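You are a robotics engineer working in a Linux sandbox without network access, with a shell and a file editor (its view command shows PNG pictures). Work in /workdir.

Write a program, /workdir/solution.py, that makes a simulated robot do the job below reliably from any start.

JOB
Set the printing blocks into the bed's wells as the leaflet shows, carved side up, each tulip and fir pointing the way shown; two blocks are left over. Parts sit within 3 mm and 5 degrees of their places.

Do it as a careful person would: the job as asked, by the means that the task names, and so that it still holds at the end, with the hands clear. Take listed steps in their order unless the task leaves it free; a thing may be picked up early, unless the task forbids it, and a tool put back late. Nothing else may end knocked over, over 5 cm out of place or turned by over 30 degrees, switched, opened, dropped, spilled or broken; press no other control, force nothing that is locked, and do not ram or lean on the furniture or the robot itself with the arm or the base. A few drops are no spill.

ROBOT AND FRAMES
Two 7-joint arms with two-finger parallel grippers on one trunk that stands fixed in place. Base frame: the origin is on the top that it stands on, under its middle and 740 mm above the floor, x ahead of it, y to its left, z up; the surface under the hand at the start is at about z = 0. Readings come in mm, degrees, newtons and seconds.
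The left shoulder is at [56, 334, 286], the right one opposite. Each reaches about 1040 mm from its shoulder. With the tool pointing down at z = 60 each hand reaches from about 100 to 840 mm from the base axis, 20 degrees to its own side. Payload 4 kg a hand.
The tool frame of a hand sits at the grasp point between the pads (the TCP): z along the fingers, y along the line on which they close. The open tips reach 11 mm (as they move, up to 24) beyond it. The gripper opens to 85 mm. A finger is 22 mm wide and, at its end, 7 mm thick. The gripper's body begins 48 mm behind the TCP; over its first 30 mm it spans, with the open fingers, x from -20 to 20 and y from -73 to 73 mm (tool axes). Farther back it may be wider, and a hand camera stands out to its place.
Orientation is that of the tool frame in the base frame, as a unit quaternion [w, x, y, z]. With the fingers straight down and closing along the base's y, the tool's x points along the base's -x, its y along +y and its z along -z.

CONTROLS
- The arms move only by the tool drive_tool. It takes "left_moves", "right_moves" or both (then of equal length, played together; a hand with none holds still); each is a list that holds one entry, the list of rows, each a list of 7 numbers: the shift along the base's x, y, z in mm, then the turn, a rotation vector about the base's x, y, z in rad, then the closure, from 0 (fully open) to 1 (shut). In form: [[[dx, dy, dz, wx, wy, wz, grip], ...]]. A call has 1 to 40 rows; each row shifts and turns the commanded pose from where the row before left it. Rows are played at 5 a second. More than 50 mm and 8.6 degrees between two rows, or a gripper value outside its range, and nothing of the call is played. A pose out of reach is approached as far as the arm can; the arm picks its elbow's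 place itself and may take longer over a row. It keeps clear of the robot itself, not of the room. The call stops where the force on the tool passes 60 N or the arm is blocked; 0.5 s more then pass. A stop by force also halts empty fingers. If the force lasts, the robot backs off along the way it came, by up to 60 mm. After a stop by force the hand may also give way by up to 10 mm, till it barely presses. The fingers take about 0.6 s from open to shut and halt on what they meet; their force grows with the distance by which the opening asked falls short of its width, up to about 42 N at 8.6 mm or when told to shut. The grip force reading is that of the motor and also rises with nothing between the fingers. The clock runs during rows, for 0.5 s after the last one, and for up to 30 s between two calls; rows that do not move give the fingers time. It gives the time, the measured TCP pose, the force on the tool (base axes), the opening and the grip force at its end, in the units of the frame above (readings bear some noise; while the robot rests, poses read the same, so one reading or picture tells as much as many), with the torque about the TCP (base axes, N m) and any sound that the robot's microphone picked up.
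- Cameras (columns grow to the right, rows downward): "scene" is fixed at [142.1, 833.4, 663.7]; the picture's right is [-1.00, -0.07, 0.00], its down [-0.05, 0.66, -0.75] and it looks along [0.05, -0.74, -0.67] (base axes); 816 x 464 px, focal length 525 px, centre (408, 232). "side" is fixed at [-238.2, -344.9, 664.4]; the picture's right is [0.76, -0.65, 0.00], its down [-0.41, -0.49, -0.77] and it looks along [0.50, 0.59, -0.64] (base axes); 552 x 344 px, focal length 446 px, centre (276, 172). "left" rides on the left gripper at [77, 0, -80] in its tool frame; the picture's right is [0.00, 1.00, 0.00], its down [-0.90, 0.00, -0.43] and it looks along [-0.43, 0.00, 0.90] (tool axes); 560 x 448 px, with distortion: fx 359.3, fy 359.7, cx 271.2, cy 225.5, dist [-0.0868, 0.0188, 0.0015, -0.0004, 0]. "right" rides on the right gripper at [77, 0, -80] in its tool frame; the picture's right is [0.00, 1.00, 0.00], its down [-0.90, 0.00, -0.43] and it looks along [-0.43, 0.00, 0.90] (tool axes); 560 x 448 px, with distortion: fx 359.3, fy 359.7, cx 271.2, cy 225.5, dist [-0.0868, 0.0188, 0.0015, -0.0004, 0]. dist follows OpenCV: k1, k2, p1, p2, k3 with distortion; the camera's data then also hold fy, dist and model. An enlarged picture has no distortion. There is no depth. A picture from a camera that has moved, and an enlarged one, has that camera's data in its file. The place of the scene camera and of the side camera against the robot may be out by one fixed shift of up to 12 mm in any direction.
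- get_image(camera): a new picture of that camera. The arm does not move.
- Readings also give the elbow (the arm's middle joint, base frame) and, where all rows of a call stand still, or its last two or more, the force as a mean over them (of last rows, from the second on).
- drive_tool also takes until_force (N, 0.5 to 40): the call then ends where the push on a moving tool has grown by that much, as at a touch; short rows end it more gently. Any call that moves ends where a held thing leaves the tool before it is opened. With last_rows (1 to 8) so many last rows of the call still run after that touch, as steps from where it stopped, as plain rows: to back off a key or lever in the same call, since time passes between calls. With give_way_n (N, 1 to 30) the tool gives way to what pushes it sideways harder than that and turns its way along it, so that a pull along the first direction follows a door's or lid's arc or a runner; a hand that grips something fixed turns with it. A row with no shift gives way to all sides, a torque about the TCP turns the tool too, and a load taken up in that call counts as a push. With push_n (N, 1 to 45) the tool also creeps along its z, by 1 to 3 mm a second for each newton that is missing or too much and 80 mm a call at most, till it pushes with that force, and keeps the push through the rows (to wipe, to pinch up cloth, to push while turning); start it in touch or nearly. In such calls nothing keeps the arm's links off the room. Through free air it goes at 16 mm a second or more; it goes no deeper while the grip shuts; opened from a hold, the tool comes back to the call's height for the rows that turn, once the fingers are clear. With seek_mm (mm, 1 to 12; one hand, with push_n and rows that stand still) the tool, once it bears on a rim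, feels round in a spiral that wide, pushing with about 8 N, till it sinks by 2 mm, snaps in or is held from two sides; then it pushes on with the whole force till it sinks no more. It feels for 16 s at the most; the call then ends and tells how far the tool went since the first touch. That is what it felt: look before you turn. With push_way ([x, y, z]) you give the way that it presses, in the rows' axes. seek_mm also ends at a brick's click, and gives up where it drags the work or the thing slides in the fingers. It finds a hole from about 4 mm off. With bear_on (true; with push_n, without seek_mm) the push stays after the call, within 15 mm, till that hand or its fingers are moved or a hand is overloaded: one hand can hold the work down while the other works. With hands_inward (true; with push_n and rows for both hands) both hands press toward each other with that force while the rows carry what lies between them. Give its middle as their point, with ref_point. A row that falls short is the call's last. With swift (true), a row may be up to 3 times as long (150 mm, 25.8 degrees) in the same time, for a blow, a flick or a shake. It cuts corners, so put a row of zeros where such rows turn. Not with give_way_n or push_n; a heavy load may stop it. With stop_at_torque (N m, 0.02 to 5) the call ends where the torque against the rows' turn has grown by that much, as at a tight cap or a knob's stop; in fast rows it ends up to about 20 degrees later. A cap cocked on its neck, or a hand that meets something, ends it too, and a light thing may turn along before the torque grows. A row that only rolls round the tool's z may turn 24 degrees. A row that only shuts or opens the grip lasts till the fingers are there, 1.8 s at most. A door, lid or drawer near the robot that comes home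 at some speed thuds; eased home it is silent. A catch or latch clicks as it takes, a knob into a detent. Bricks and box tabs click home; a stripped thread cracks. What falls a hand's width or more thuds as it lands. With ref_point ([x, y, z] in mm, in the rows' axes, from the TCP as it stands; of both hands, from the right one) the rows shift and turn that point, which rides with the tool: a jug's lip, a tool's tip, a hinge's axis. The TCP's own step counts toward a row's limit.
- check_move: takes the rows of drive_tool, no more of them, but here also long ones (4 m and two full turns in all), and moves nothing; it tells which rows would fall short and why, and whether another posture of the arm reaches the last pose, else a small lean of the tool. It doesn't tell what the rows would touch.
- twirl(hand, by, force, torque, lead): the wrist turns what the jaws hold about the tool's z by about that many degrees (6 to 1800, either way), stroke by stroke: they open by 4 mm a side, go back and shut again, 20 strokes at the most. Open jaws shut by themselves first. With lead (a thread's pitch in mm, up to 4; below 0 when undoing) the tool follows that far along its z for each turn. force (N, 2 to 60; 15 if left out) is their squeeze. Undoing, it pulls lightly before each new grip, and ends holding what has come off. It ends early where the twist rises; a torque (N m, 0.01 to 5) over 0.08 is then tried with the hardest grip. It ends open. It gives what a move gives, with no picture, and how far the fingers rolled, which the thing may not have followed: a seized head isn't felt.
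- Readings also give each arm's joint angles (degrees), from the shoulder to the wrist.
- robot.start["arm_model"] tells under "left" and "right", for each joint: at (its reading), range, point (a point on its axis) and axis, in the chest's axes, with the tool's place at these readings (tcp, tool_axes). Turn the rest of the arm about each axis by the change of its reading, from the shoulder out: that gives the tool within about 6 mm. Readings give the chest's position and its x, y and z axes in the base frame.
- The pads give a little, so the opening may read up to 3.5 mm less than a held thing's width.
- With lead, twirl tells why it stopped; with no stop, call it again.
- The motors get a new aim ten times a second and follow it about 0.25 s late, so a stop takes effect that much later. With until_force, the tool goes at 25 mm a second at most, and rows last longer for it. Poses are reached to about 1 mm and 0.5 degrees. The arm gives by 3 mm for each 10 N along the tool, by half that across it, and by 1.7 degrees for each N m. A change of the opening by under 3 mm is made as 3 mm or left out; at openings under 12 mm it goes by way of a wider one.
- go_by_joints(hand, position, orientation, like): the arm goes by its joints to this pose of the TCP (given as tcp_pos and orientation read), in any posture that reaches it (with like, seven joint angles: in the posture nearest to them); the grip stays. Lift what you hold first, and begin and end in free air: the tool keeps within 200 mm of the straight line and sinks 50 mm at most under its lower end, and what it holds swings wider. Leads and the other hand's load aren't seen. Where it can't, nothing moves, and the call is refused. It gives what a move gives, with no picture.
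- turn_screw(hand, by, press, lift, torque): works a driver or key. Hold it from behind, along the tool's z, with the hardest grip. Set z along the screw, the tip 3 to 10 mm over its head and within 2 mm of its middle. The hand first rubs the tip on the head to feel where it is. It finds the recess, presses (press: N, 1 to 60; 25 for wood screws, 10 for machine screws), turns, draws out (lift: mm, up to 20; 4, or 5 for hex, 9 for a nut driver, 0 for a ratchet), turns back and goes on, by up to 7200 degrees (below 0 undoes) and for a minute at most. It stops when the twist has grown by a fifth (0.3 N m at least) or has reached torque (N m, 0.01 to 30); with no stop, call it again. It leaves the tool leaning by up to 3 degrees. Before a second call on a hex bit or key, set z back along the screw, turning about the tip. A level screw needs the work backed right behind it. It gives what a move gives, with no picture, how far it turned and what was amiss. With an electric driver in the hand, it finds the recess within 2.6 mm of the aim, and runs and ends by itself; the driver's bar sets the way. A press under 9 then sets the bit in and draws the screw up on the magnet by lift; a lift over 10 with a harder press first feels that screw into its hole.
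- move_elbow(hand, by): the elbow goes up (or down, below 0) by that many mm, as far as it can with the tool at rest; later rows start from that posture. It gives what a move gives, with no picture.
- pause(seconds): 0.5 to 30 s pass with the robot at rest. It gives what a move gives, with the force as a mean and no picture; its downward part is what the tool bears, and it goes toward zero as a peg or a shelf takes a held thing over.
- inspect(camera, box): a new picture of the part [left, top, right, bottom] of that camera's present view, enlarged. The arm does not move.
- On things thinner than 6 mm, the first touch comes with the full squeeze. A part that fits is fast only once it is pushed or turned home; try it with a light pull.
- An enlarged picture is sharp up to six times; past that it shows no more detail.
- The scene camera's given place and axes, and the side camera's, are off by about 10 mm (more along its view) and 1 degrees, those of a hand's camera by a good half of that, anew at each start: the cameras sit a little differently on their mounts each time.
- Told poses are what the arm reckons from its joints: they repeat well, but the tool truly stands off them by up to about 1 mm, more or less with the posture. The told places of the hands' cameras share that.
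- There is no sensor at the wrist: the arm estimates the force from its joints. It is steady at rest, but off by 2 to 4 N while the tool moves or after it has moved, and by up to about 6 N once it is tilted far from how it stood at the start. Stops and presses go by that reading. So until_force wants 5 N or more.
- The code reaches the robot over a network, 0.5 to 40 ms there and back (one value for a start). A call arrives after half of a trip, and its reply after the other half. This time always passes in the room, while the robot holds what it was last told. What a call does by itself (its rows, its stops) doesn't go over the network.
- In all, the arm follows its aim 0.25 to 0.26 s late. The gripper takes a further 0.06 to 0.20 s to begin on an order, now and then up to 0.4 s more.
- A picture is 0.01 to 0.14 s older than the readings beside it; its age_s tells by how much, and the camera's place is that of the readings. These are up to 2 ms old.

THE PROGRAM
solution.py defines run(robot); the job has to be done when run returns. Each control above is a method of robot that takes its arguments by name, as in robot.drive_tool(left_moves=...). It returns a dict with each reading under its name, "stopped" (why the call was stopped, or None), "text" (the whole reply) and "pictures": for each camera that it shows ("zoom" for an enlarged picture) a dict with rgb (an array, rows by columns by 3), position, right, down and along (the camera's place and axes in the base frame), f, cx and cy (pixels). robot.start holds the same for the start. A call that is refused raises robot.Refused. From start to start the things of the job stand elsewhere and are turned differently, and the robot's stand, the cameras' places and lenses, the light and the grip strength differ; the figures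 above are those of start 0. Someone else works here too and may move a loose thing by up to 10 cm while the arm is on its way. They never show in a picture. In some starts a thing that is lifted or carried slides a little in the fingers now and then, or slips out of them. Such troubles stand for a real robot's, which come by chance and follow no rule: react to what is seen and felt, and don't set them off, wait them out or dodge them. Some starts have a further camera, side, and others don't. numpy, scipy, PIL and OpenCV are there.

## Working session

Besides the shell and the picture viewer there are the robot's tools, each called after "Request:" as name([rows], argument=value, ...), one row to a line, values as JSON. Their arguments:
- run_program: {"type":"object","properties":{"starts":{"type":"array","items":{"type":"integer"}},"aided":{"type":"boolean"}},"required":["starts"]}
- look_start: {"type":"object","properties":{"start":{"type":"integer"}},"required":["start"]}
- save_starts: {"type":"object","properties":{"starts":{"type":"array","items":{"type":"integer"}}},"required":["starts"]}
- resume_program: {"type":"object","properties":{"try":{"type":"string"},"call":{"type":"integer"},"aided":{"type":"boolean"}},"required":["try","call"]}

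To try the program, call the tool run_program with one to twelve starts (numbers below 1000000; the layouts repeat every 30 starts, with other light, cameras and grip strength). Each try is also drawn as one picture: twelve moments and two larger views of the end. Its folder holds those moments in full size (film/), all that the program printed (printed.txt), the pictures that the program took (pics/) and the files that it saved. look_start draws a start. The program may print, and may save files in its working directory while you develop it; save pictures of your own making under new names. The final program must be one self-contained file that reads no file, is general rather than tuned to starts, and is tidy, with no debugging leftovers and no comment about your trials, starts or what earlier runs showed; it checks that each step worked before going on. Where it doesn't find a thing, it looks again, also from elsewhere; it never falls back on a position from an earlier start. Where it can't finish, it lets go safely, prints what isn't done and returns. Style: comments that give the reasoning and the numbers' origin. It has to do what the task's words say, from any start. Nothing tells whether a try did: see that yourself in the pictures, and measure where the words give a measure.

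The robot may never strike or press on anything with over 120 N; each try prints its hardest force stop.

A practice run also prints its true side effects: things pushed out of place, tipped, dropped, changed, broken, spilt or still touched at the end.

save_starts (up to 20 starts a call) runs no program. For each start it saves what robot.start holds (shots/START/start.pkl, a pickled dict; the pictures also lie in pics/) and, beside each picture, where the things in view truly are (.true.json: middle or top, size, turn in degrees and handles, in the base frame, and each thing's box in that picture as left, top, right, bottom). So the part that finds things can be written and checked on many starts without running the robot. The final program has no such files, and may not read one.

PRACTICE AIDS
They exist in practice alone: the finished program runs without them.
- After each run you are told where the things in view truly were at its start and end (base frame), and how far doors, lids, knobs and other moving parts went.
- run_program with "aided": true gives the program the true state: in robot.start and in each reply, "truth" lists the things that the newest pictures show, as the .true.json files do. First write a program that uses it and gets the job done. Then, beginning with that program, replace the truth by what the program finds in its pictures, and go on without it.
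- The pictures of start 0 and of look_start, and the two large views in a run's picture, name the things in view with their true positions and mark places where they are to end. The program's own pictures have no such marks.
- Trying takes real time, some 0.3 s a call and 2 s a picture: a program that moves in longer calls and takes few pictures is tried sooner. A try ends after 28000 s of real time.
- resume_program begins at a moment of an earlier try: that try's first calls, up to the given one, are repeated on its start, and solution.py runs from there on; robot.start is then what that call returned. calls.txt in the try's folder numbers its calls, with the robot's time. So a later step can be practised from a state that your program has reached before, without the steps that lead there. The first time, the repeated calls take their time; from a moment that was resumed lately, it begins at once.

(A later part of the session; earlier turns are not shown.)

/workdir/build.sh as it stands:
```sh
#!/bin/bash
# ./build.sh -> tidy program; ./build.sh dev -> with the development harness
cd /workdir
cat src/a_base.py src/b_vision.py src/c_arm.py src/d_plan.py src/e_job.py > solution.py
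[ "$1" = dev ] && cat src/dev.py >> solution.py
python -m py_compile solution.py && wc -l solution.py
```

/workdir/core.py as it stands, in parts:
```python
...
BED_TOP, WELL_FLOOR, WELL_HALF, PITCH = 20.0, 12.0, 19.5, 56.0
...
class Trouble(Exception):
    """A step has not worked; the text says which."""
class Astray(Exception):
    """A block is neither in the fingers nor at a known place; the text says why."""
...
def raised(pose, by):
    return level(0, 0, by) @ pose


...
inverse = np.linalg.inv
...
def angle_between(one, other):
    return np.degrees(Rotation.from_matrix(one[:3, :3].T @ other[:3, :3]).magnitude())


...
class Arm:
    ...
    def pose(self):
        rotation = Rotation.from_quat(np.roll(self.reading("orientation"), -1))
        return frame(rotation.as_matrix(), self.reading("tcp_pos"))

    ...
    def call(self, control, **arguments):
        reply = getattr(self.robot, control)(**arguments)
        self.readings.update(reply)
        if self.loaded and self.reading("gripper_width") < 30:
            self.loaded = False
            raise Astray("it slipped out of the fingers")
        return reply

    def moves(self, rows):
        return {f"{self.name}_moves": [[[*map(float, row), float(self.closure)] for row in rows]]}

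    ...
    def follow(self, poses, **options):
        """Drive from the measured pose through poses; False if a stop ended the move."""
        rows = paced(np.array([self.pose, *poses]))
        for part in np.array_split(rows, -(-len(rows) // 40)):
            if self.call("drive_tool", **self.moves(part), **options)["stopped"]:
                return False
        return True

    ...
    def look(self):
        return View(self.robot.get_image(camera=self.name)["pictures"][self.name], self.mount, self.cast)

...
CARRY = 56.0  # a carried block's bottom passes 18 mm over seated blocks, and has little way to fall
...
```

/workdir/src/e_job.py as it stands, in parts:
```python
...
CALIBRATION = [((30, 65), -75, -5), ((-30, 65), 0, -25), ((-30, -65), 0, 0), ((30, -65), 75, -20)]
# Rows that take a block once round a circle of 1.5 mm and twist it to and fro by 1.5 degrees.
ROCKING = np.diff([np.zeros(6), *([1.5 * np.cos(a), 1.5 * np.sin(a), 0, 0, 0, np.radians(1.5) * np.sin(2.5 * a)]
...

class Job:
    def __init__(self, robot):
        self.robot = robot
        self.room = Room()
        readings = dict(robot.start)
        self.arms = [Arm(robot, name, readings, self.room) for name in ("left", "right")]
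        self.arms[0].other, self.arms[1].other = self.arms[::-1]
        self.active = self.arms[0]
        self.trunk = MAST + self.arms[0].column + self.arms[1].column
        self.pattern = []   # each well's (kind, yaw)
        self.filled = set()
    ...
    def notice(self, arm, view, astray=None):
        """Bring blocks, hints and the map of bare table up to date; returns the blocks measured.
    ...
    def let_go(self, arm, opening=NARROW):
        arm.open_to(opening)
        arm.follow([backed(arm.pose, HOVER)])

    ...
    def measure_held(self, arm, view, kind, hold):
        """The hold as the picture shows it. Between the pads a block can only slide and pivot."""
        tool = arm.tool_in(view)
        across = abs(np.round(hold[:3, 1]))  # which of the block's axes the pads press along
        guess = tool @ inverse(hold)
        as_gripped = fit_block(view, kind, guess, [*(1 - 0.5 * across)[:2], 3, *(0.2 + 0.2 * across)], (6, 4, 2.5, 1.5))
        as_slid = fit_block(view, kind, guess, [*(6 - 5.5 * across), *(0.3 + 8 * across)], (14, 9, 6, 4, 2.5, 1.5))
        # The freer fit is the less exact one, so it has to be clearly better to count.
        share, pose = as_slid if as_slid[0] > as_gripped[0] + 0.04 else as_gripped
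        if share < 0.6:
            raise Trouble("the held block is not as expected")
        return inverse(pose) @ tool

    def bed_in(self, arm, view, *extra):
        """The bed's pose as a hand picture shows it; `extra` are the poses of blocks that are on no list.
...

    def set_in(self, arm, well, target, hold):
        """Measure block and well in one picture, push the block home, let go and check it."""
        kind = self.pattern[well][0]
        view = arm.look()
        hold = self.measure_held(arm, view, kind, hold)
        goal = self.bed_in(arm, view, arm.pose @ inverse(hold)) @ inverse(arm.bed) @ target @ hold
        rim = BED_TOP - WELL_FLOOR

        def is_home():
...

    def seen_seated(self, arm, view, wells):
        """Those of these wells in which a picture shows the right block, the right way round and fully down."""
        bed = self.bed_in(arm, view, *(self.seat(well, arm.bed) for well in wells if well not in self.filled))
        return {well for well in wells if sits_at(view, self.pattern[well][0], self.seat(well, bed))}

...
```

```bash
cd /workdir && sed -n 1,330p src/b_vision.py
```

```text
# ---- Pictures ----

CLEAR_OF_FINGERS = 0.65  # the fingers, as grey as the table, fill the lowest third of a hand picture


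def tints(rgb):
    """Each pixel's log(R/G) and log(B/G), which shade leaves alone, and its brightness."""
    logs = np.log(cv2.GaussianBlur(rgb.astype(np.float32), (0, 0), 0.6) + 8)
    return logs[..., 0] - logs[..., 1], logs[..., 2] - logs[..., 1], np.exp(logs.max(axis=2))


def colour_cast(rgb):
    """The commonest tint, faint ones preferred. In a wide view it is that of the table or the paper."""
    red, blue, bright = tints(rgb)
    lit = (bright > 50) & (bright < 240)
    counts, edges, _ = np.histogram2d(red[lit], blue[lit], 80, [(-0.4, 0.4)] * 2)
    choices = lattice(edges[1:] - 0.005, edges[1:] - 0.005)[..., :2]
    weight = cv2.GaussianBlur(counts, (0, 0), 3) * np.exp(-0.5 * (norm(choices) / 0.3) ** 2)
    return choices[np.unravel_index(weight.argmax(), weight.shape)]


class View:
    """A picture and its camera; `mount` takes the camera's told pose to its true one.

    A close view may show little that is grey, so it takes the camera's `cast` from a wide one.
    """

    def __init__(self, picture, mount=np.eye(4), cast=None):
        self.rgb = np.ascontiguousarray(picture["rgb"])
        self.cast = colour_cast(self.rgb) if cast is None else cast
        axes = np.array([picture["right"], picture["down"], picture["along"]]).T
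        self.told = frame(Rotation.from_matrix(axes).as_matrix(), picture["position"])
        self.pose = self.told @ mount
        self.focal = np.array([picture["f"], picture.get("fy", picture["f"])], float)
        self.centre = np.array([picture["cx"], picture["cy"]], float)
        self.dist = np.array(picture.get("dist", np.zeros(5)), float)
        self.size = np.array(self.rgb.shape[1::-1])

    @property
    def eye(self):
        return self.pose[:3, 3]

    def pixels(self, points, pose=None):
        pose = self.pose if pose is None else pose
        local = (np.asarray(points, float) - pose[:3, 3]) @ pose[:3, :3]
        depth = np.maximum(local[..., 2], 1e-3)
        x, y = local[..., 0] / depth, local[..., 1] / depth
        k1, k2, p1, p2, k3 = self.dist
        r2 = np.minimum(x * x + y * y, 1.5)  # the lens model folds over far outside the picture
        radial = 1 + r2 * (k1 + r2 * (k2 + r2 * k3))
        x, y = np.clip(x, -5, 5), np.clip(y, -5, 5)
        bent = np.stack([x * radial + 2 * p1 * x * y + p2 * (r2 + 2 * x * x),
                         y * radial + 2 * p2 * x * y + p1 * (r2 + 2 * y * y)], axis=-1)
        return bent * self.focal + self.centre

    def on_plane(self, pixel, z):
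        """The point at height z that a pixel shows, or None where it looks over the horizon."""
        plain = ((np.asarray(pixel, float) - self.centre) / self.focal).reshape(1, 1, 2)
        ray = self.pose[:3, :3] @ [*cv2.undistortPoints(plain, np.eye(3), self.dist).ravel(), 1]
        return self.eye + ray * (z - self.eye[2]) / ray[2] if ray[2] < -0.1 else None

    def shows(self, points, border=0):
        pixels = self.pixels(points)
        return np.all((pixels >= border) & (pixels <= self.size - 1 - border), axis=-1)

    def sample(self, image, points):
        """An image of this view at a grid of points in space; zero outside the picture."""
        return pick_up(image, self.pixels(points), cv2.INTER_LINEAR)

    def blot(self, solids):
        """A mask of the pixels that convex solids hide; each is given by its corners, or more points."""
        mask = np.zeros(self.rgb.shape[:2], np.uint8)
        for points in (solid[self.shows(solid, -400)] for solid in solids):
            if len(points):
                cv2.fillConvexPoly(mask, cv2.convexHull(self.pixels(points).astype(np.int32)), 1)
        return cv2.dilate(mask, np.ones((7, 7), np.uint8))

    @cached_property
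    def tones(self):
        """log(R/G) and log(B/G) less the colour cast, and the brightness over the table's."""
        red, blue, bright = tints(self.rgb)
        red -= self.cast[0]
        blue -= self.cast[1]
        grey = (np.hypot(red, blue) < 0.13) & (bright > 50) & (bright < 240)
        if grey.mean() > 0.05:
            red, blue = red - np.median(red[grey]), blue - np.median(blue[grey])
        # The table is the darker part of what is grey; paper, wall and arms are far paler.
        table = grey & (bright < 165)
        return red, blue, bright / (np.median(bright[table]) if table.mean() > 0.03 else 100.0)

    @cached_property
    def masks(self):
        """Colour classes. Typical (red, blue) tones: tulip (0.9, -0.1), fir (-0.5, -0.5), rosette
        (-0.25, 0.55), lozenge (0.15, -0.9), block wood (0.15, -0.3), bed (0.35, -0.3)."""
        red, blue, bright = self.tones
        grey = np.hypot(red, blue) < 0.14
        # A block's top may be too bright, or have too much sheen, to show its colour.
        glare = (self.rgb[..., :2].min(axis=2) > 235) | (bright > 1.6) & (blue < -0.03) & (abs(red - 0.03) < 0.06)
        clipped = np.clip((self.rgb[..., 0] - 246.0) / 6, 0, 1)
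        classes = {
            "tulip": (red > 0.48) & (red + blue > 0.25),
            "fir": (red < -0.15) & (blue < -0.2),
            "rosette": (blue > 0.2) & (blue - red > 0.36),
            # Sheen pales the yellow to a quarter but leaves its hue; wood has that hue only when clipped.
            "lozenge": (blue < -0.16 - 0.17 * clipped) & (red > -0.08) & (red < -0.3 * blue) & (bright > 1.0),
            "wood": (red > -0.02) & (red < 0.4) & (blue < -0.1) & (red + blue < 0.03) & (bright > 1.2) | glare,
            # Any face of a block, lit or shaded, is yellower than the bed's pinkish brown.
            "timber": (red + blue < -0.04) & (blue < -0.1) & (red > -0.05) & (bright > 0.4) | glare,
            "brown": (red > 0.17) & (red < 0.7) & (blue < -0.06) & (red + blue > -0.12),
            "table": grey & (bright > 0.45) & (bright < 1.45),
            "white": (np.hypot(red, blue) < 0.2) & (bright > 1.5),
        }
        return {name: mask.astype(np.float32) for name, mask in classes.items()}

    @cached_property
    def shades(self):
        """The colour channels, smoothed for finding edges."""
        return cv2.split(cv2.GaussianBlur(self.rgb.astype(np.float32), (0, 0), 0.8))


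def pick_up(image, pixels, interpolation):
    return cv2.remap(image, np.clip(pixels, -9, 9999).astype(np.float32), None, interpolation)


def standard(samples):
    """Sample vectors scaled so that their products are correlations."""
    return unit(samples - np.mean(samples, axis=-1, keepdims=True))


# ---- Fitting known outlines to edges ----

def find_edges(view, shade, points, normals, up, reach, hidden=None):
    """Look for a dark-to-bright step along each outline point's normal, within `reach` pixels.

    Returns a function that measures in pixels how far the (moved) points lie from the steps found.
    """
    pixels = view.pixels(points)
    along = view.pixels(points + np.cross(up, normals)) - pixels
    across = unit(along[:, ::-1] * [-1, 1])
    across *= np.sign(np.sum((view.pixels(points + normals) - pixels) * across, axis=1))[:, None]
    offsets = np.arange(-reach - 0.5, reach + 0.6, 0.25)
    lines = pixels[:, None] + offsets[:, None] * across[:, None]
    profile = sum(pick_up(shade, lines + side * along[:, None], cv2.INTER_CUBIC)
                  for side in (-0.5, 0, 0.5)) / 3
    slope = profile[:, 4:] - profile[:, :-4]
    rows = np.arange(len(points))
    best = slope.argmax(axis=1)
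    inner = np.clip(best, 1, slope.shape[1] - 2)
    before, peak, after = (slope[rows, inner + k] for k in (-1, 0, 1))
    offset = offsets[inner + 2] + 0.125 * (before - after) / np.minimum(before - 2 * peak + after, -1e-6)
    found = (best == inner) & (peak > 0.03 * profile.mean(axis=1)) & view.shows(points, reach + 4)
    if hidden is not None:
        found &= pick_up(hidden, pixels[None], cv2.INTER_NEAREST)[0] == 0
    steps, across = (pixels + offset[:, None] * across)[found], across[found]
    return lambda moved, pose=None: np.sum((view.pixels(moved[found], pose) - steps) * across, axis=1)


def settle(misses, start, spread, reach):
    """Robust least squares on edge misses, with each unknown held to zero within its spread."""
    spread = np.asarray(spread, float)

    def residuals(values):
        miss = misses(values) / (0.15 * reach)
        # Cauchy loss on the misses only; 0.4 because neighbouring points share their errors.
        return np.concatenate([0.4 * np.sign(miss) * np.sqrt(np.log1p(miss * miss)), values / spread])

    return least_squares(residuals, start, x_scale=spread, method="lm", max_nfev=12 * (len(spread) + 1)).x


@lru_cache(None)
def motif_parts(kind):
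    half = np.array(HALF_OUTLINE[kind], float)
    outline = np.vstack([half, half[::-1] * [1, -1]])
    return [outline @ turn("z", 360 * k / REPEATS[kind])[:2, :2] for k in range(REPEATS[kind])]


@lru_cache(None)
def motif_raster(kind):
    """The motif at 0.1 mm a pixel; rows run along x and columns along y, from -30 mm."""
    raster = np.zeros((601, 601), np.uint8)
    for part in motif_parts(kind):
        cv2.fillPoly(raster, [np.round(part[:, ::-1] * 10 + 300).astype(np.int32)], 1)
    if kind == "rosette":
        cv2.circle(raster, (300, 300), 26, 1, -1)
    return raster


def on_motif(kind, points):
    index = np.clip(np.round(points[..., :2] * 10 + 300).astype(int), 0, 600)
    return motif_raster(kind)[index[..., 0], index[..., 1]] > 0


@lru_cache(None)
def motif_edges(kind):
    """Points about 1.5 mm apart along the motif's outline, and their outward normals."""
    points, normals = [], []
    for part in motif_parts(kind):
        for start, end in zip(part, np.roll(part, -1, axis=0)):
            count = int(norm(end - start) / 1.5)
            for share in (np.arange(count) + 1) / (count + 1):
                points.append([*(start + share * (end - start)), 0])
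                normals.append([*unit((end - start)[::-1] * [1, -1]), 0])
    return np.array(points), np.array(normals)


def motif_silhouette(kind, eye):
    """The outline points of the raised motif that an eye (block frame) sees against the wood."""
    points, normals = motif_edges(kind)
    slant = (eye - points)[:, :2] / max(eye[2] - MOTIF_TOP, 1.0)
    # A flank that faces the eye shows, so there the silhouette runs along the flank's foot.
    height = np.where(np.sum(slant * normals[:, :2], axis=1) > 0, BODY_TOP, MOTIF_TOP)
    beside = points[:, :2] + normals[:, :2]
    free = np.ones(len(points), bool)
    for z in np.linspace(MOTIF_TOP, BODY_TOP, 4):
        ray = beside + slant * (z - height)[:, None]
        free &= ~on_motif(kind, ray)
    free &= abs(ray).max(axis=1) < BLOCK_HALF - 1
    return np.column_stack([points[:, :2], height])[free], normals[free]


def fit_block(view, kind, guess, spread, reaches=(4, 2.5, 1.5)):
    """Refine a block's pose; `spread` tells how far it may be off (shift and turn, own axes).

    Returns the share of the motif's outline that lies on edges of the picture, and the pose.
    """
    def misses(v):
        return miss(carry(guess @ nudge(v[:6]), points + v[6] * normals))

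    values = np.zeros(7)  # the last is a swelling of the outline, which takes up blur and glare
    for reach in reaches:
        pose = guess @ nudge(values[:6])
        points, normals = motif_silhouette(kind, carry(inverse(pose), view.eye))
        if len(points) < 12:
            return 0.0, pose
        miss = find_edges(view, view.shades[MOTIF_CHANNEL[kind]], carry(pose, points + values[6] * normals),
                          normals @ pose[:3, :3].T, pose[:3, 2], reach)
        values = settle(misses, values, [*spread, 0.25], reach)
    return np.sum(abs(misses(values)) < 0.7) / len(points), guess @ nudge(values[:6])


def sits_at(view, kind, seat):
    """Whether a picture shows a block of this kind at a seat, given in that picture's own reckoning."""
    share, pose = fit_block(view, kind, seat, (2, 2, 3, 0.2, 0.2, 2), (6, 4, 2.5, 1.5))
    shift, sight = pose[:3, 3] - seat[:3, 3], unit(view.eye - seat[:3, 3])
    # Across the line of sight, a seated motif is off by under 1 mm, and that of a block with an edge
    # on the rim by about 2. Along it, the error is up to 3 mm, and a block on the rim stands 7 high.
    return (share > 0.65 and norm(np.cross(shift, sight)) < 1.25 and abs(shift @ sight) < 3.8
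            and abs(yaw_of(inverse(seat) @ pose)) < 3)


# The wells' rims as points, with normals that lead out of the well, which is the darker side.
RIM_NORMALS = np.tile(np.repeat([(1.0, 0, 0), (0, 1, 0), (-1, 0, 0), (0, -1, 0)], 7, axis=0), (len(WELLS), 1))
RIM_POINTS = (np.repeat([(x, y, BED_TOP) for x, y in WELLS], 28, axis=0) + WELL_HALF * RIM_NORMALS
              + np.resize(np.linspace(-15, 15, 7), len(RIM_NORMALS))[:, None] * np.cross([0, 0, 1], RIM_NORMALS))


def landmarks(view, bed, seated, solids):
    """(shade, points, normals, hidden pixels) of the rims and of each seated motif, in the bed's frame."""
    bodies = [carry(bed @ seat, BLOCK_CORNERS) for _, seat in seated]
    yield view.shades[0], RIM_POINTS, RIM_NORMALS, view.blot([*solids, *bodies])
    hidden = view.blot(solids)
    for kind, seat in seated:
        points, normals = motif_silhouette(kind, carry(inverse(bed @ seat), view.eye))
        if view.shows(carry(bed @ seat, points)).any():
            yield view.shades[MOTIF_CHANNEL[kind]], carry(seat, points), normals @ seat[:3, :3].T, hidden


def fit_bed(views, bed, spread, reaches, seated=(), solids=()):
    """Fit the bed, with the blocks (kind, seat) in it, to views of one camera; `solids` hide parts of it.

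    `spread` is for the bed's x, y, z and yaw, and for a shift and turn of the camera on its mount.
    Returns the bed's pose, that change of the mount, and how many points lie on edges.
    """
    marks = [(view, *mark) for view in views for mark in landmarks(view, bed, seated, solids)]
    origins = {view: view.pose for view in views}

    def unpack(v):
        return bed @ level(*v[:4]), nudge(v[4:]) if len(v) > 4 else np.eye(4)

    def misses(v):
        pose, mount = unpack(v)
        return np.concatenate([miss(carry(pose, points), origins[view] @ mount)
                               for miss, (view, _, points, _, _) in zip(edges, marks)])

    values = np.zeros(len(spread))
    for reach in reaches:
        pose, mount = unpack(values)
        for view in views:
            view.pose = origins[view] @ mount
        edges = [find_edges(view, shade, carry(pose, points), normals @ pose[:3, :3].T, pose[:3, 2], reach, hidden)
                 for view, shade, points, normals, hidden in marks]
        values = settle(misses, values, spread, reach)
    return *unpack(values), int(np.sum(abs(misses(values)) < 0.7))


# ---- Finding things without a first guess ----

PATCH = lattice(np.arange(-26.0, 27), np.arange(-26.0, 27))
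PATCH_RIM = (norm(PATCH) > 18) & (norm(PATCH) < 26)
PATCH_YAWS = np.arange(0.0, 360, 5)


@lru_cache(None)
def block_templates(kind):
    """For each yaw: the motif and the top face in a patch centred on the motif, and that centre."""
    centre = np.array([*(np.argwhere(motif_raster(kind)).mean(axis=0) / 10 - 30), 0])
    local = [PATCH @ turn("z", yaw) + centre for yaw in PATCH_YAWS]
    motifs = [cv2.GaussianBlur(on_motif(kind, p).astype(np.float32), (0, 0), 1.0).ravel() for p in local]
    tops = [(abs(p).max(axis=-1) < BLOCK_HALF)[PATCH_RIM].astype(np.float32) for p in local]
    return standard(np.array(motifs)), standard(np.array(tops)), centre


def motif_blobs(view):
    """(kind, pixel, area in pixels) of each patch of a motif's colour."""
    for kind in HALF_OUTLINE:
        mask = view.masks[kind].astype(np.uint8)
        _, labels, stats, _ = cv2.connectedComponentsWithStats(
            cv2.morphologyEx(mask, cv2.MORPH_CLOSE, np.ones((7, 7), np.uint8)))
        for label, (left, top, width, height, area) in enumerate(stats):
            if label and area >= 12:
                window = np.s_[top:top + height, left:left + width]
                own = np.argwhere((labels[window] == label) & (mask[window] > 0))
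                if len(own) >= 10:
                    yield kind, own.mean(axis=0)[::-1] + [left, top], len(own)


def match_block(view, kind, plane):
    """The block that best explains a motif centred in a plane, and its score (up to 1)."""
    motifs, tops, centre = block_templates(kind)
    patch = cv2.GaussianBlur(view.sample(view.masks[kind], carry(plane, PATCH)), (0, 0), 0.8)
```

```bash
cd /workdir && sed -n 330,600p src/b_vision.py; cat src/dev.py
```

```text
    patch = cv2.GaussianBlur(view.sample(view.masks[kind], carry(plane, PATCH)), (0, 0), 0.8)
    motif_score = motifs @ standard(patch.ravel())
    # The square top face tells the yaw where the motif can't: a rosette repeats every 45 degrees.
    face = view.sample(view.masks["wood"] * view.shades[1], carry(plane, PATCH - [0, 0, 1.5]))
    face_score = tops @ standard(face[PATCH_RIM])
    best = np.argmax(motif_score + 0.5 * face_score)
    pose = plane @ level(0, 0, -MOTIF_MIDDLE, PATCH_YAWS[best]) @ frame(position=-centre)
    return pose, motif_score[best] if face_score[best] > 0.25 else 0.0


Placement = namedtuple("Placement", "score pose")


def best_placement(layers, kernels, origin, cell, yaws, allowed=True):
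    """Slide and turn kernels (functions of local x, y) over top-down maps."""
    reach = np.arange(-260 // cell, 260 // cell + 1) * cell
    grid = lattice(reach, reach)
    best = Placement(-np.inf, None)
    for yaw in yaws:
        local = grid @ turn("z", yaw)
        score = sum(cv2.filter2D(layer, -1, kernel(local[..., 0], local[..., 1]).astype(np.float32),
                                 borderType=cv2.BORDER_CONSTANT) for layer, kernel in zip(layers, kernels))
        index = np.unravel_index(np.where(allowed, score, -np.inf).argmax(), score.shape)
        if score[index] > best.score:
            best = Placement(score[index], level(*(origin + cell * np.array(index)), 0, yaw))
    return best


def top_down(views, name, middle, half, cell, z):
    """The share of views in which each cell of a square at height z has a colour class."""
    steps = np.arange(-half, half + 1, cell)
    grid = lattice(middle[0] + steps, middle[1] + steps, z)
    shown = sum(view.shows(grid) for view in views)
    return (sum(view.sample(view.masks[name], grid) for view in views) / np.maximum(shown, 1)).astype(np.float32)


def brass_ahead(views, bed):
    """How much the views show a yellow line within 40 mm of where the bed's brass strip would be."""
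    strip = carry(bed, lattice(BED_FRONT + np.arange(-40.0, 40, 2), np.arange(-100.0, 101, 5), BED_TOP))
    return sum(view.sample(np.maximum(-view.tones[0] - view.tones[1] - 0.15, 0), strip).mean(axis=1).max()
               for view in views)


def find_leaflet(views, bed):
    """The sheet's foot is a white line with table before it and beyond its ends."""
    def white(x, y):
        paper = (x > 0) & (x < 14) & (abs(y) < SHEET_HALF)
        before = (x < 0) & (x > -14) & (abs(y) < SHEET_HALF)
        beyond = (abs(x - 4) < 8) & (abs(y) > SHEET_HALF) & (abs(y) < SHEET_HALF + 40)
        return paper / paper.sum() - 0.75 * before / before.sum() - 0.25 * beyond / beyond.sum()

    # The leaflet stands behind the bed and faces about the same way, so only that strip is searched.
    middle, half, cell = carry(bed, (190, 0, 0))[:2], 420, 5
    steps = np.arange(-half, half + 1, cell)
    local = carry(inverse(bed), lattice(middle[0] + steps, middle[1] + steps))
    allowed = (local[..., 0] > BED_FRONT) & (local[..., 0] < WALL - 130) & (abs(local[..., 1]) < 200)
    layers = [top_down(views, name, middle, half, cell, 0.0) for name in ("white", "table")]
    return best_placement(layers, [white, lambda x, y: -white(x, y)], middle - half, cell,
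                          yaw_of(bed) + np.arange(-24, 25, 2), allowed)


def find_bed(views):
    """The bed is a brown rectangle with bare table round it.

    It is nearly square and an arm may hide half of it, so its brass strip and the leaflet behind
    that strip have a say in which way it faces.
    """
    def inside(x, y, margin=0):
        return (x > BED_BACK - margin) & (x < -BED_BACK + margin) & (abs(y) < BED_SIDE + margin)

    def brown(x, y):
        ring = inside(x, y, 30) & ~inside(x, y)
        return inside(x, y) / inside(x, y).sum() - ring / ring.sum()

    def placed(yaws):
        return best_placement(layers, [brown, lambda x, y: -brown(x, y)], middle - half, cell, yaws)

    def merit(bed):
        return bed.score + brass_ahead(views, bed.pose) + find_leaflet(views, bed.pose).score

    # The robot stands on the reader's side of the bed; behind it is only floor of much the same brown.
    middle, half, cell = np.array([500, 0]), 500, 6
    layers = [top_down(views, name, middle, half, cell, BED_TOP) for name in ("brown", "table")]
    ways = yaw_of(placed(np.arange(-90, 90, 4)).pose) + np.arange(-180, 181, 90)
    return max((placed(way + np.arange(-8, 9, 4)) for way in ways[abs(ways) < 100]), key=merit).pose


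def find_wells(view, bed):
    """Place a roughly known bed to about 2 mm by the dark-to-bright steps at its wells' rims."""
    steps = np.arange(-190.0, 191, 2)
    grid = lattice(bed[0, 3] + steps, bed[1, 3] + steps, BED_TOP)
    light = np.log(view.sample(view.shades[0], grid) + 8)
    brown = cv2.erode(view.sample(view.masks["brown"], grid), np.ones((3, 3), np.uint8))
    contrast = np.clip(light - cv2.GaussianBlur(light, (0, 0), 2), -0.1, 0.1) * brown

    def rims(x, y):
        outside = np.min([np.maximum(abs(x - u), abs(y - v)) for u, v in WELLS], axis=0) - WELL_HALF
        return np.sign(outside) * (abs(outside) < 4)

    def board(x, y):
        # A slight pull toward the brown board rules out a match that is off by a whole well.
        return 0.005 * ((x > BED_BACK) & (x < -BED_BACK) & (abs(y) < BED_SIDE))

    return best_placement([contrast, brown - view.sample(view.masks["table"], grid)], [rims, board],
                          grid[0, 0, :2], 2, yaw_of(bed) + np.arange(-15, 16, 1.5)).pose


def panel_grid(leaflet):
    """Points on the sheet, 0.5 mm apart, over the FROM ABOVE panel (122 x 105 mm) and round it."""
    steps = np.arange(-95, 95, 0.5)
    return carry(sheet_of(leaflet), lattice(PANEL[0] + steps, PANEL[1] + steps))


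def read_panel(view, leaflet):
    """Each well's (kind, yaw in the bed frame) from the FROM ABOVE panel, or None if unclear."""
    grid = panel_grid(leaflet)
    # The panel is the dark rectangle round the expected place; opening takes off text and rules.
    palest = view.sample(view.rgb.min(axis=2).astype(np.float32), grid)
    dark = (palest < 0.65 * np.percentile(palest, 90)).astype(np.uint8)
    dark = cv2.morphologyEx(dark, cv2.MORPH_OPEN, np.ones((9, 9), np.uint8))
    shapes = [shape for shape in cv2.findContours(dark, cv2.RETR_LIST, cv2.CHAIN_APPROX_SIMPLE)[0]
              if cv2.pointPolygonTest(shape, (len(grid) / 2,) * 2, False) > 0 and cv2.contourArea(shape) > 35000]
    if not shapes:
        return None
    quad = cv2.approxPolyDP(cv2.convexHull(min(shapes, key=cv2.contourArea)), 12, True)[:, 0, ::-1]
    if len(quad) != 4:
        return None
    ahead, left = (quad > quad.mean(axis=0)).T
    model = np.column_stack([np.where(ahead, BED_FRONT, BED_BACK), np.where(left, BED_SIDE, -BED_SIDE)])
    to_picture = cv2.getPerspectiveTransform(model.astype(np.float32),
                                             view.pixels(grid[quad[:, 0], quad[:, 1]]).astype(np.float32))
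    cell = lattice(np.arange(-19.0, 20), np.arange(-19.0, 20))
    choices = [(kind, yaw) for kind in ("tulip", "fir") for yaw in (0, 90, 180, 270)] + [("rosette", 0)]
    templates = [cv2.GaussianBlur(on_motif(kind, cell @ turn("z", yaw)).astype(np.float32), (0, 0), 1)
                 for kind, yaw in choices]
    pattern = []
    for well in WELLS:
        pixels = cv2.perspectiveTransform(lattice(np.arange(-23.0, 24), np.arange(-23.0, 24))[..., :2] + well,
                                          to_picture)
        scores = [cv2.matchTemplate(cv2.GaussianBlur(pick_up(view.masks[kind], pixels, cv2.INTER_LINEAR), (0, 0), 1),
                                    template, cv2.TM_CCOEFF_NORMED).max()
                  for (kind, _), template in zip(choices, templates)]
        second, first = np.sort(scores)[-2:]
        if first < 0.7 or first - second < 0.08:
            return None
        pattern.append(choices[np.argmax(scores)])
    return pattern


# ---- A fallen block, which may lie any way up and show no motif ----

def body_surface():
    """Points about 5 mm apart on the body's faces, and each one's outward normal times its area."""
    size = np.array([2 * BLOCK_HALF, 2 * BLOCK_HALF, BODY_TOP])
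    points, areas = [], []
    for axis, sign in product(range(3), (-1, 1)):
        counts = np.where(np.arange(3) == axis, 1, np.round(size / 5.5)).astype(int)
        face = np.array(list(product(*((np.arange(count) + 0.5) / count - 0.5 for count in counts))))
        face[:, axis] = sign / 2
        points += list(face * size + BODY_MIDDLE)
        areas += [sign * np.eye(3)[axis] * size.prod() / size[axis] / len(face)] * len(face)
    return np.array(points), np.array(areas)


SURFACE_POINTS, SURFACE_AREAS = body_surface()


def votes_for(view, table, solids):
    """A map that is 1 on a block and -1 on anything else, or 0 where the picture can't tell.

    That is on known solids, the fingers and white sheen, and off the table, where the floor is of wood.
    """
    wood = np.max([view.masks[name] for name in ("timber", *HALF_OUTLINE)], axis=0)
    # Blur carries the wood's colour a pixel too far.
    wood = cv2.erode(cv2.morphologyEx(wood, cv2.MORPH_CLOSE, np.ones((7, 7))), np.ones((3, 3)))
    votes = np.where(wood > 0, 1, view.masks["white"] - 1) * view.blot([table]) * (1 - view.blot(solids))
    votes[int(CLEAR_OF_FINGERS * len(votes)):] = 0
    return cv2.GaussianBlur(votes, (0, 0), 1.5)


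def strongest_vote(views, votes, place):
    """The point near a place at which the views most agree on a block, and their summed vote there."""
    steps = np.arange(-200.0, 201, 5)
    grid = np.vstack([lattice(place[0] + steps, place[1] + steps, z) for z in range(12, 60, 7)])
    total = sum(view.sample(cv2.GaussianBlur(vote, (0, 0), 7), grid) for view, vote in zip(views, votes))
    # One view leaves the height open; the slight bias then picks a middling one.
    best = np.unravel_index((total - 0.005 * abs(grid[..., 2] - 25)).argmax(), total.shape)
    return grid[best], total[best]


def covered(views, votes, poses, middle):
    """For each pose, the votes on the pixels within the body's outline; a face at `middle` gives 1."""
    points, areas = carry(poses, SURFACE_POINTS), SURFACE_AREAS @ np.swapaxes(poses[:, :3, :3], 1, 2)
    total = 0.0
    for view, vote in zip(views, votes):
        rays = view.eye - points
        seen_as = np.maximum(np.sum(areas * rays, axis=-1), 0) / norm(rays) ** 3
        total += np.sum(seen_as * view.sample(vote, points), axis=1) * (norm(view.eye - middle) / 2 / BLOCK_HALF) ** 2
    return total / len(views)


def agreement(views, votes, pose):
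    """From -1 to 1: how well the pixels that can tell bear out a body at this pose."""
    pro, both = (covered(views, maps, pose[None], middle_of(pose))[0] for maps in (votes, np.abs(votes)))
    return pro / max(both, 0.2)


def overlap(poses, bed, blocks):
    """By how much bodies at these poses cut into the table, the bed or other blocks; under 0 they float."""
    half = np.array([BLOCK_HALF, BLOCK_HALF, BODY_TOP / 2])
    points = carry(poses, np.array(list(product((-1, 0, 1), repeat=3))) * half + BODY_MIDDLE)
    from_wells = abs(carry(inverse(bed), points)[..., None, :2] - WELLS).max(axis=-1).min(axis=-1)
    floor = np.where(from_wells < WELL_HALF + 1.5, WELL_FLOOR, BED_TOP) * over_bed(bed, points, -2)
    depths = [(half - abs(carry(inverse(block), points) - BODY_MIDDLE)).min(axis=-1)
              for block in blocks if apart(block, poses[0]) < 90]
    return np.max([floor - points[..., 2], *depths], axis=(0, 2))


def fit_body(views, votes, middle, bed, blocks):
    """The pose near a point at which a block's body covers most votes, and rests on something."""
    def merit(poses):
        depth = overlap(poses, bed, blocks)
        sunk, afloat = np.maximum(depth - 1, 0), np.maximum(-depth - 3, 0)  # it may rest on its 3 mm motif
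        return covered(views, votes, poses, middle) - 0.02 * sunk - 0.01 * afloat

    dice = np.random.default_rng(0)
    poses = frame(Rotation.random(1200, random_state=0).as_matrix(), middle) @ frame(position=-BODY_MIDDLE)
    merits = covered(views, votes, poses, middle)
    # The best guesses are each improved by random steps, which shrink from 3 mm and 7.5 degrees.
    for step, count in zip(np.geomspace(1, 0.06, 30), np.geomspace(40, 4, 30).astype(int)):
        poses = poses[np.argsort(-merits)[:count]]
        steps = step * dice.normal(size=(400 // count, count, 6)) * [3, 3, 3, 7.5, 7.5, 7.5]
        steps[0] = 0
        moved = poses @ about_middle(nudge(steps.reshape(-1, 6))).reshape(-1, count, 4, 4)
        merits = merit(moved.reshape(-1, 4, 4)).reshape(-1, count)
        poses, merits = moved[merits.argmax(axis=0), np.arange(count)], merits.max(axis=0)
    return poses[merits.argmax()]


def with_motif(views, votes, body, sought):
    """The kind, and which of a body's eight poses, best explain the motif seen; if none is, `sought`."""
    face = lattice(np.arange(-17.0, 18), np.arange(-17.0, 18), MOTIF_MIDDLE)

    def evidence(guess):
        # A face that is seen to be blank counts a little against itself, and so for the other one.
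        kind, pose = guess
        points, motif = carry(pose, face), on_motif(kind, face)
        expected = 3 * motif - 1.2 if kind == "lozenge" else motif + 1  # blank wood, too, may look yellow
        return 0.03 * (kind == sought) + sum(
            max(unit(view.eye - pose[:3, 3]) @ pose[:3, 2], 0) ** 0.5
            * np.mean((expected * view.sample(view.masks[kind], points) - 0.1) * abs(view.sample(vote, points)))
            for view, vote in zip(views, votes))

    turns = about_middle(frame(turn("ZX", list(product((0, 90, 180, 270), (0, 180))))))
    return max(product(HALF_OUTLINE, body @ turns), key=evidence)




# ======== development harness ========
import pickle, time as _time
np.set_printoptions(precision=1, suppress=True, linewidth=200)
_NOSIDE = False; _MISAIM = 0.0; _DROP = 0.0; _rng = np.random.default_rng(); _HELD = []; _CASES = []
_LOG = []; _OUT = open("dev.txt", "w"); _T0 = _time.time(); _J = {"drops": 0}
def _say(*a):
    print("%6.1f" % _J.get("clock", 0), *a, file=_OUT, flush=True)
def _six(p):
    return np.array([*p[:3, 3], *Rotation.from_matrix(p[:3, :3]).as_rotvec(degrees=True)])
def _xyz(p):
    return "(%.1f %.1f %.1f y%.1f t%.1f)" % (*p[:3, 3], yaw_of(p), tilt_of(p))
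class _Robot:
    def __init__(s, r): s.r = r; s.start = r.start; s.Refused = r.Refused; s.n = 0; s.pics = 0
    def __getattr__(s, name):
        f = getattr(s.r, name)
        def g(**k):
            s.n += 1
            if _J.get("clock", 0) > 1300: raise SystemError("time cap")
            if _DROP and name == "drive_tool":
                h = "left" if "left_moves" in k else "right"; arm = [a for a in _J["job"].arms if a.name == h][0]; rows = k[h + "_moves"][0]
                if arm.loaded and len(rows) > 5 and len(k) == 1 and _J["drops"] < 8 and _rng.random() < _DROP:
                    path = arm.pose[:3, 3] + np.cumsum(np.array(rows)[:, :3], axis=0)
                    ok = np.flatnonzero(over_bed(arm.room.bed, path, 25))
                    if len(ok) > 1:
                        cut = max(1, _rng.choice(ok) - 2); _J["drops"] += 1
                        f(**{h + "_moves": [rows[:cut] + [[*r[:6], 0.3] for r in (rows[cut:] + [[0.0] * 7] * 3)[:3]]]})
                        f(**{h + "_moves": [[[0, 0, 25, 0, 0, 0, 0.3]] * 2]})
                        k = {h + "_moves": [[[0, 0, 0, 0, 0, 0, 1]]]}; _say("INJECTED DROP")
            try: r = f(**k)
            except s.Refused as e:
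                _say("REFUSED", name, str(e)[:200]); raise
            _J["clock"] = r.get("clock", _J.get("clock", 0))
            if name in ("get_image", "inspect"):
                s.pics += 1; _J["pic"] = len(_LOG)
                _LOG.append(dict(n=s.n, cam=k["camera"], pic=list(r["pictures"].values())[0], truth=r.get("truth")))
                _say("  #%d pic%d" % (s.n, len(_LOG) - 1), k["camera"])
            elif name == "check_move":
                if "fall short" in r["text"]: _say("  #%d CHECK" % s.n, r["text"][r["text"].find("(row"):][:200].replace("\n", " "))
            else:
                h = k.get("hand") or ("left" if "left_moves" in k else "right")
                opt = {a: b for a, b in k.items() if "moves" not in a and a not in ("position", "orientation", "hand", "by", "push_way", "like")}
                _say("  #%d" % s.n, name[:5], h, len(k.get(h + "_moves", [[]])[0]), opt or "", np.array(r[h + "_tcp_pos"]), "q", np.round(r[h + "_joint angles"]).astype(int),
                     "F", np.round(r[h + "_ft_force"]).astype(int), "w", r[h + "_gripper_width"], ("STOP " + str(r["stopped"])[11:80]) if r["stopped"] else "",
                     r.get("the %s tool went since the first touch" % h, ""))
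            return r
        return g
def _wrap(owner, name, show):
    f = getattr(owner, name) if not isinstance(owner, dict) else owner[name]
    def g(*a, **k):
        try: r = f(*a, **k)
        except Trouble as e:
            _say(name, "TROUBLE", e); raise
        t = show(r, *a, **k)
        if t: _say(name, t)
        return r
    if isinstance(owner, dict): owner[name] = g
    else: setattr(owner, name, g)
def _plan(p, job, well):
    if p is None: return "well %d: none" % well
    return "well %d %s cost %.0f %s from %s to %s st %s open %d" % (well, p.block.kind, p.cost, p.arm.name, _xyz(p.block.pose), _xyz(p.target), p.arm.states_of((p.block.pose @ p.hold)[None])[0].round(), p.opening)
_wrap(Job, "plan_for", _plan)
_wrap(Job, "calibrate", lambda r, job, arm: "%s bed %s mount %s" % (arm.name, _xyz(arm.bed), np.round(_six(arm.mount), 2).tolist()))
_wrap(Job, "read_leaflet", lambda r, job, v: "%s %s" % (_xyz(job.room.leaflet), " ".join(k[0] + str(y) for k, y in job.pattern)))
_wrap(Job, "notice", lambda r, job, *a, **k: "%s | known %d hints %s" % (" ".join(b.kind[0] + _xyz(b.pose) for b in r), len(job.blocks), [(k[0], *p[:2].round().astype(int).tolist()) for k, p in job.hints]))
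_wrap(Job, "look_at", lambda r, job, p, d, *a: "%s d%d" % (p, d))
_wrap(Job, "measure_held", lambda r, job, arm, view, kind, hold: _HELD.append((_J["pic"], kind, hold, r)) or "change %s share %.2f" % (_six(hold @ inverse(r)), _J["fit"][0]))
def _sits(r, view, kind, seat):
    shift, sight = _J["fit"][1][:3, 3] - seat[:3, 3], unit(view.eye - seat[:3, 3])
    well = int(np.argmin([apart(_J["job"].seat(w), seat) for w in range(12)]))
    return "sits_in %d %s share %.2f across %.2f along %.1f ang %.0f" % (well, r, _J["fit"][0], norm(np.cross(shift, sight)), shift @ sight, np.degrees(np.arccos(sight[2])))
_wrap(globals(), "sits_at", _sits)
_wrap(Job, "set_in", lambda *a: None); _wrap(Job, "take", lambda *a: None)
_wrap(globals(), "fit_body", lambda r, views, *a: "%d views middle %s tilt %.0f" % (len(views), middle_of(r), tilt_of(r)))
_wrap(globals(), "agreement", lambda r, *a: "%.2f" % r)
_wrap(globals(), "with_motif", lambda r, *a: "%s centre %s tilt %.0f" % (r[0], carry(r[1], (0, 0, 13)), tilt_of(r[1])))
_wrap(globals(), "strongest_vote", lambda r, views, *a: "%d views %s %.2f" % (len(views), r[0], r[1]))
_locate = Job.locate
def _loc(job, kind, place):
    first = len(_LOG); _say("LOCATE", kind, place); _locate(job, kind, place)
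    _CASES.append(dict(kind=kind, place=place, pics=list(range(first, len(_LOG))), blocks=[(b.kind, b.pose) for b in job.blocks], seated=job.seated()))
    _say("LOCATED", [b.kind[0] + _xyz(b.pose) for b in job.blocks if norm(b.pose[:3, 3] - place) < 200 and b.kind == kind], "TRUTH",
         [(t["centre"], t["tilt"]) for t in (_LOG[-1]["truth"] or []) if t["name"].startswith(kind) and norm(t["centre"] - place) < 200 and (t["tilt"] or t["centre"][2] != 25)])
Job.locate = _loc
def print(*a, _print=print, **k):
    _print(*a, **k)
    if not k: _say("PRINT", *a)
_wrap(Arm, "travel", lambda *a, **k: None)
_wrap(Arm, "foresee", lambda r, arm, poses: None if r[1] == len(poses) else "%s %d of %d" % (arm.name, r[1], len(poses)))
_wrap(globals(), "fit_block", lambda r, *a, **k: _J.update(fit=r))
_wrap(Job, "identify", lambda r, job, view, kind, pixel: None if r[0] > 0.85 or r[0] < 0.4 else "%s share %.2f %s" % (kind, r[0], _xyz(r[1])))
_wrap(globals(), "fit_bed", lambda r, views, bed, *a, **k: "count %d moved %s" % (r[2], _xyz(inverse(bed) @ r[0])))
_wrap(globals(), "find_bed", lambda r, *a, **k: _xyz(r))
_wrap(globals(), "find_leaflet", lambda r, *a, **k: "%s %.2f" % (_xyz(r.pose), r.score))
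_bed_in = Job.bed_in
def _aim(job, arm, view, *extra):
    bed = _bed_in(job, arm, view, *extra)
    if arm.loaded and arm.pose[2, 3] > 70 and _rng.random() < _MISAIM:
        a = _rng.uniform(0, 6.28); d = _rng.uniform(1.2, 2.5); _say("INJECTED MISAIM %.1f" % d)
        return level(d * np.cos(a), d * np.sin(a)) @ bed
    return bed
Job.bed_in = _aim
_run = run
_init = Job.__init__
def _keep(s, robot): _init(s, robot); _J["job"] = s
Job.__init__ = _keep
def run(robot):
    r = _Robot(robot)
    if _NOSIDE: r.start = dict(r.start, pictures={k: v for k, v in r.start['pictures'].items() if k != 'side'})
    try: _run(r)
    except SystemError:
        print("time cap")
    except BaseException:
        import traceback; _say(traceback.format_exc()); raise
    finally:
        job = _J["job"]
        pickle.dump(dict(log=_LOG, held=_HELD, cases=_CASES, mounts={a.name: a.mount for a in job.arms}, beds={a.name: a.bed for a in job.arms}, eyes={a.name: a.eye for a in job.arms}, leaflet=job.room.leaflet), open("log.pkl", "wb"))
        print("sim %.0f s, real %.0f s, calls %d, pics %d" % (_J.get("clock", 0), _time.time() - _T0, r.n, r.pics))
```

```bash
cd /workdir && cp -r src src_025 && python - <<'EOF'
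import re
p='src/e_job.py'
s=open(p).read()
a=s.index("# Rows that take a block once round")
b=s.index("\n\nclass Job:")
s=s[:a].rstrip("\n")+"\n"+s[b:]
old=s[s.index("    def set_in(self, arm, well, target, hold):"):s.index("    def seen_seated(self")]
new='''    def push_home(self, arm, goal):
        """Lower the held block into its well, where the tool is to end at `goal`; True if it got there."""
        def height():
            return arm.pose[2, 3] - goal[2, 3]

        rim = BED_TOP - WELL_FLOOR
        if not arm.follow([raised(goal, 30), raised(goal, rim + 5)], until_force=20):
            return False
        # A hard push on a block with one edge on the rim would pivot it between the pads. Aiming only
        # half way in keeps the push to 10 N; a block that has caught then stands 6.5 to 9 mm high.
        arm.follow([raised(goal, rim + 2), raised(goal, rim / 2)], until_force=20)
        if height() > 5.8:
            arm.call("drive_tool", **arm.moves(np.zeros((3, 6))), push_n=8, seek_mm=3, push_way=[0, 0, -1])
        if height() > 5.8:
            return False
        # Aiming 2.5 mm too deep gives a push of 8 N on the well's floor, whose depth is known to 2 mm.
        arm.follow([raised(arm.pose, -2.5 - height())], until_force=20)
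        return height() < 2.5

    def set_in(self, arm, well, target, hold):
        """Measure block and well in one picture, push the block home, let go and check it."""
        for _ in range(2):
            view = arm.look()
            hold = self.measure_held(arm, view, self.pattern[well][0], hold)
            goal = self.bed_in(arm, view, arm.pose @ inverse(hold)) @ inverse(arm.bed) @ target @ hold
            if self.push_home(arm, goal):
                break
            arm.follow([raised(arm.pose, 15), raised(goal, CARRY - WELL_FLOOR)])
        else:
            raise Trouble("the block did not go into its well")
        self.let_go(arm)
        view = arm.look()
        if not self.seen_seated(arm, view, [well]):
            raise Astray("it is not seen sitting in its well")
        self.filled.add(well)
        self.notice(arm, view)

'''
s=s.replace(old,new)
s=s.replace('''        if share < 0.6:
            raise Trouble("the held block is not as expected")
''','''        # A pivot can't be measured well enough to make up for it; setting the block down undoes it.
        if share < 0.6 or angle_between(pose, guess) > 3:
            raise Trouble("the block does not sit squarely in the fingers")
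''')
open(p,'w').write(s)
EOF
sed -n 1,14p src/e_job.py; ./build.sh && python lint.py; cat fa.sh; grep -n "push_n\|seek" fake.py
```

```text
# ---- The job ----

# The table within the arms' reach, in cells.
CELL = 15.0
CELLS = lattice(np.arange(-300, 900, CELL), np.arange(-900, 901, CELL))
# Calibration views: the point of the bed looked at, and the spin and lean wished for. Spins part
# the camera's shift from the bed's; different points and leans part its turn from the bed's.
CALIBRATION = [((30, 65), -75, -5), ((-30, 65), 0, -25), ((-30, -65), 0, 0), ((30, -65), 75, -20)]


class Job:
    def __init__(self, robot):
        self.robot = robot
        self.room = Room()
1955 solution.py
used once: []
[] []
#!/bin/bash
./build.sh && cp solution.py core.py
timeout 570 python fake.py $(seq 0 2 29) > f1.txt 2>&1 & timeout 570 python fake.py $(seq 1 2 29) > f2.txt 2>&1; wait; cat f1.txt f2.txt | sort -n | cut -c1-260
```

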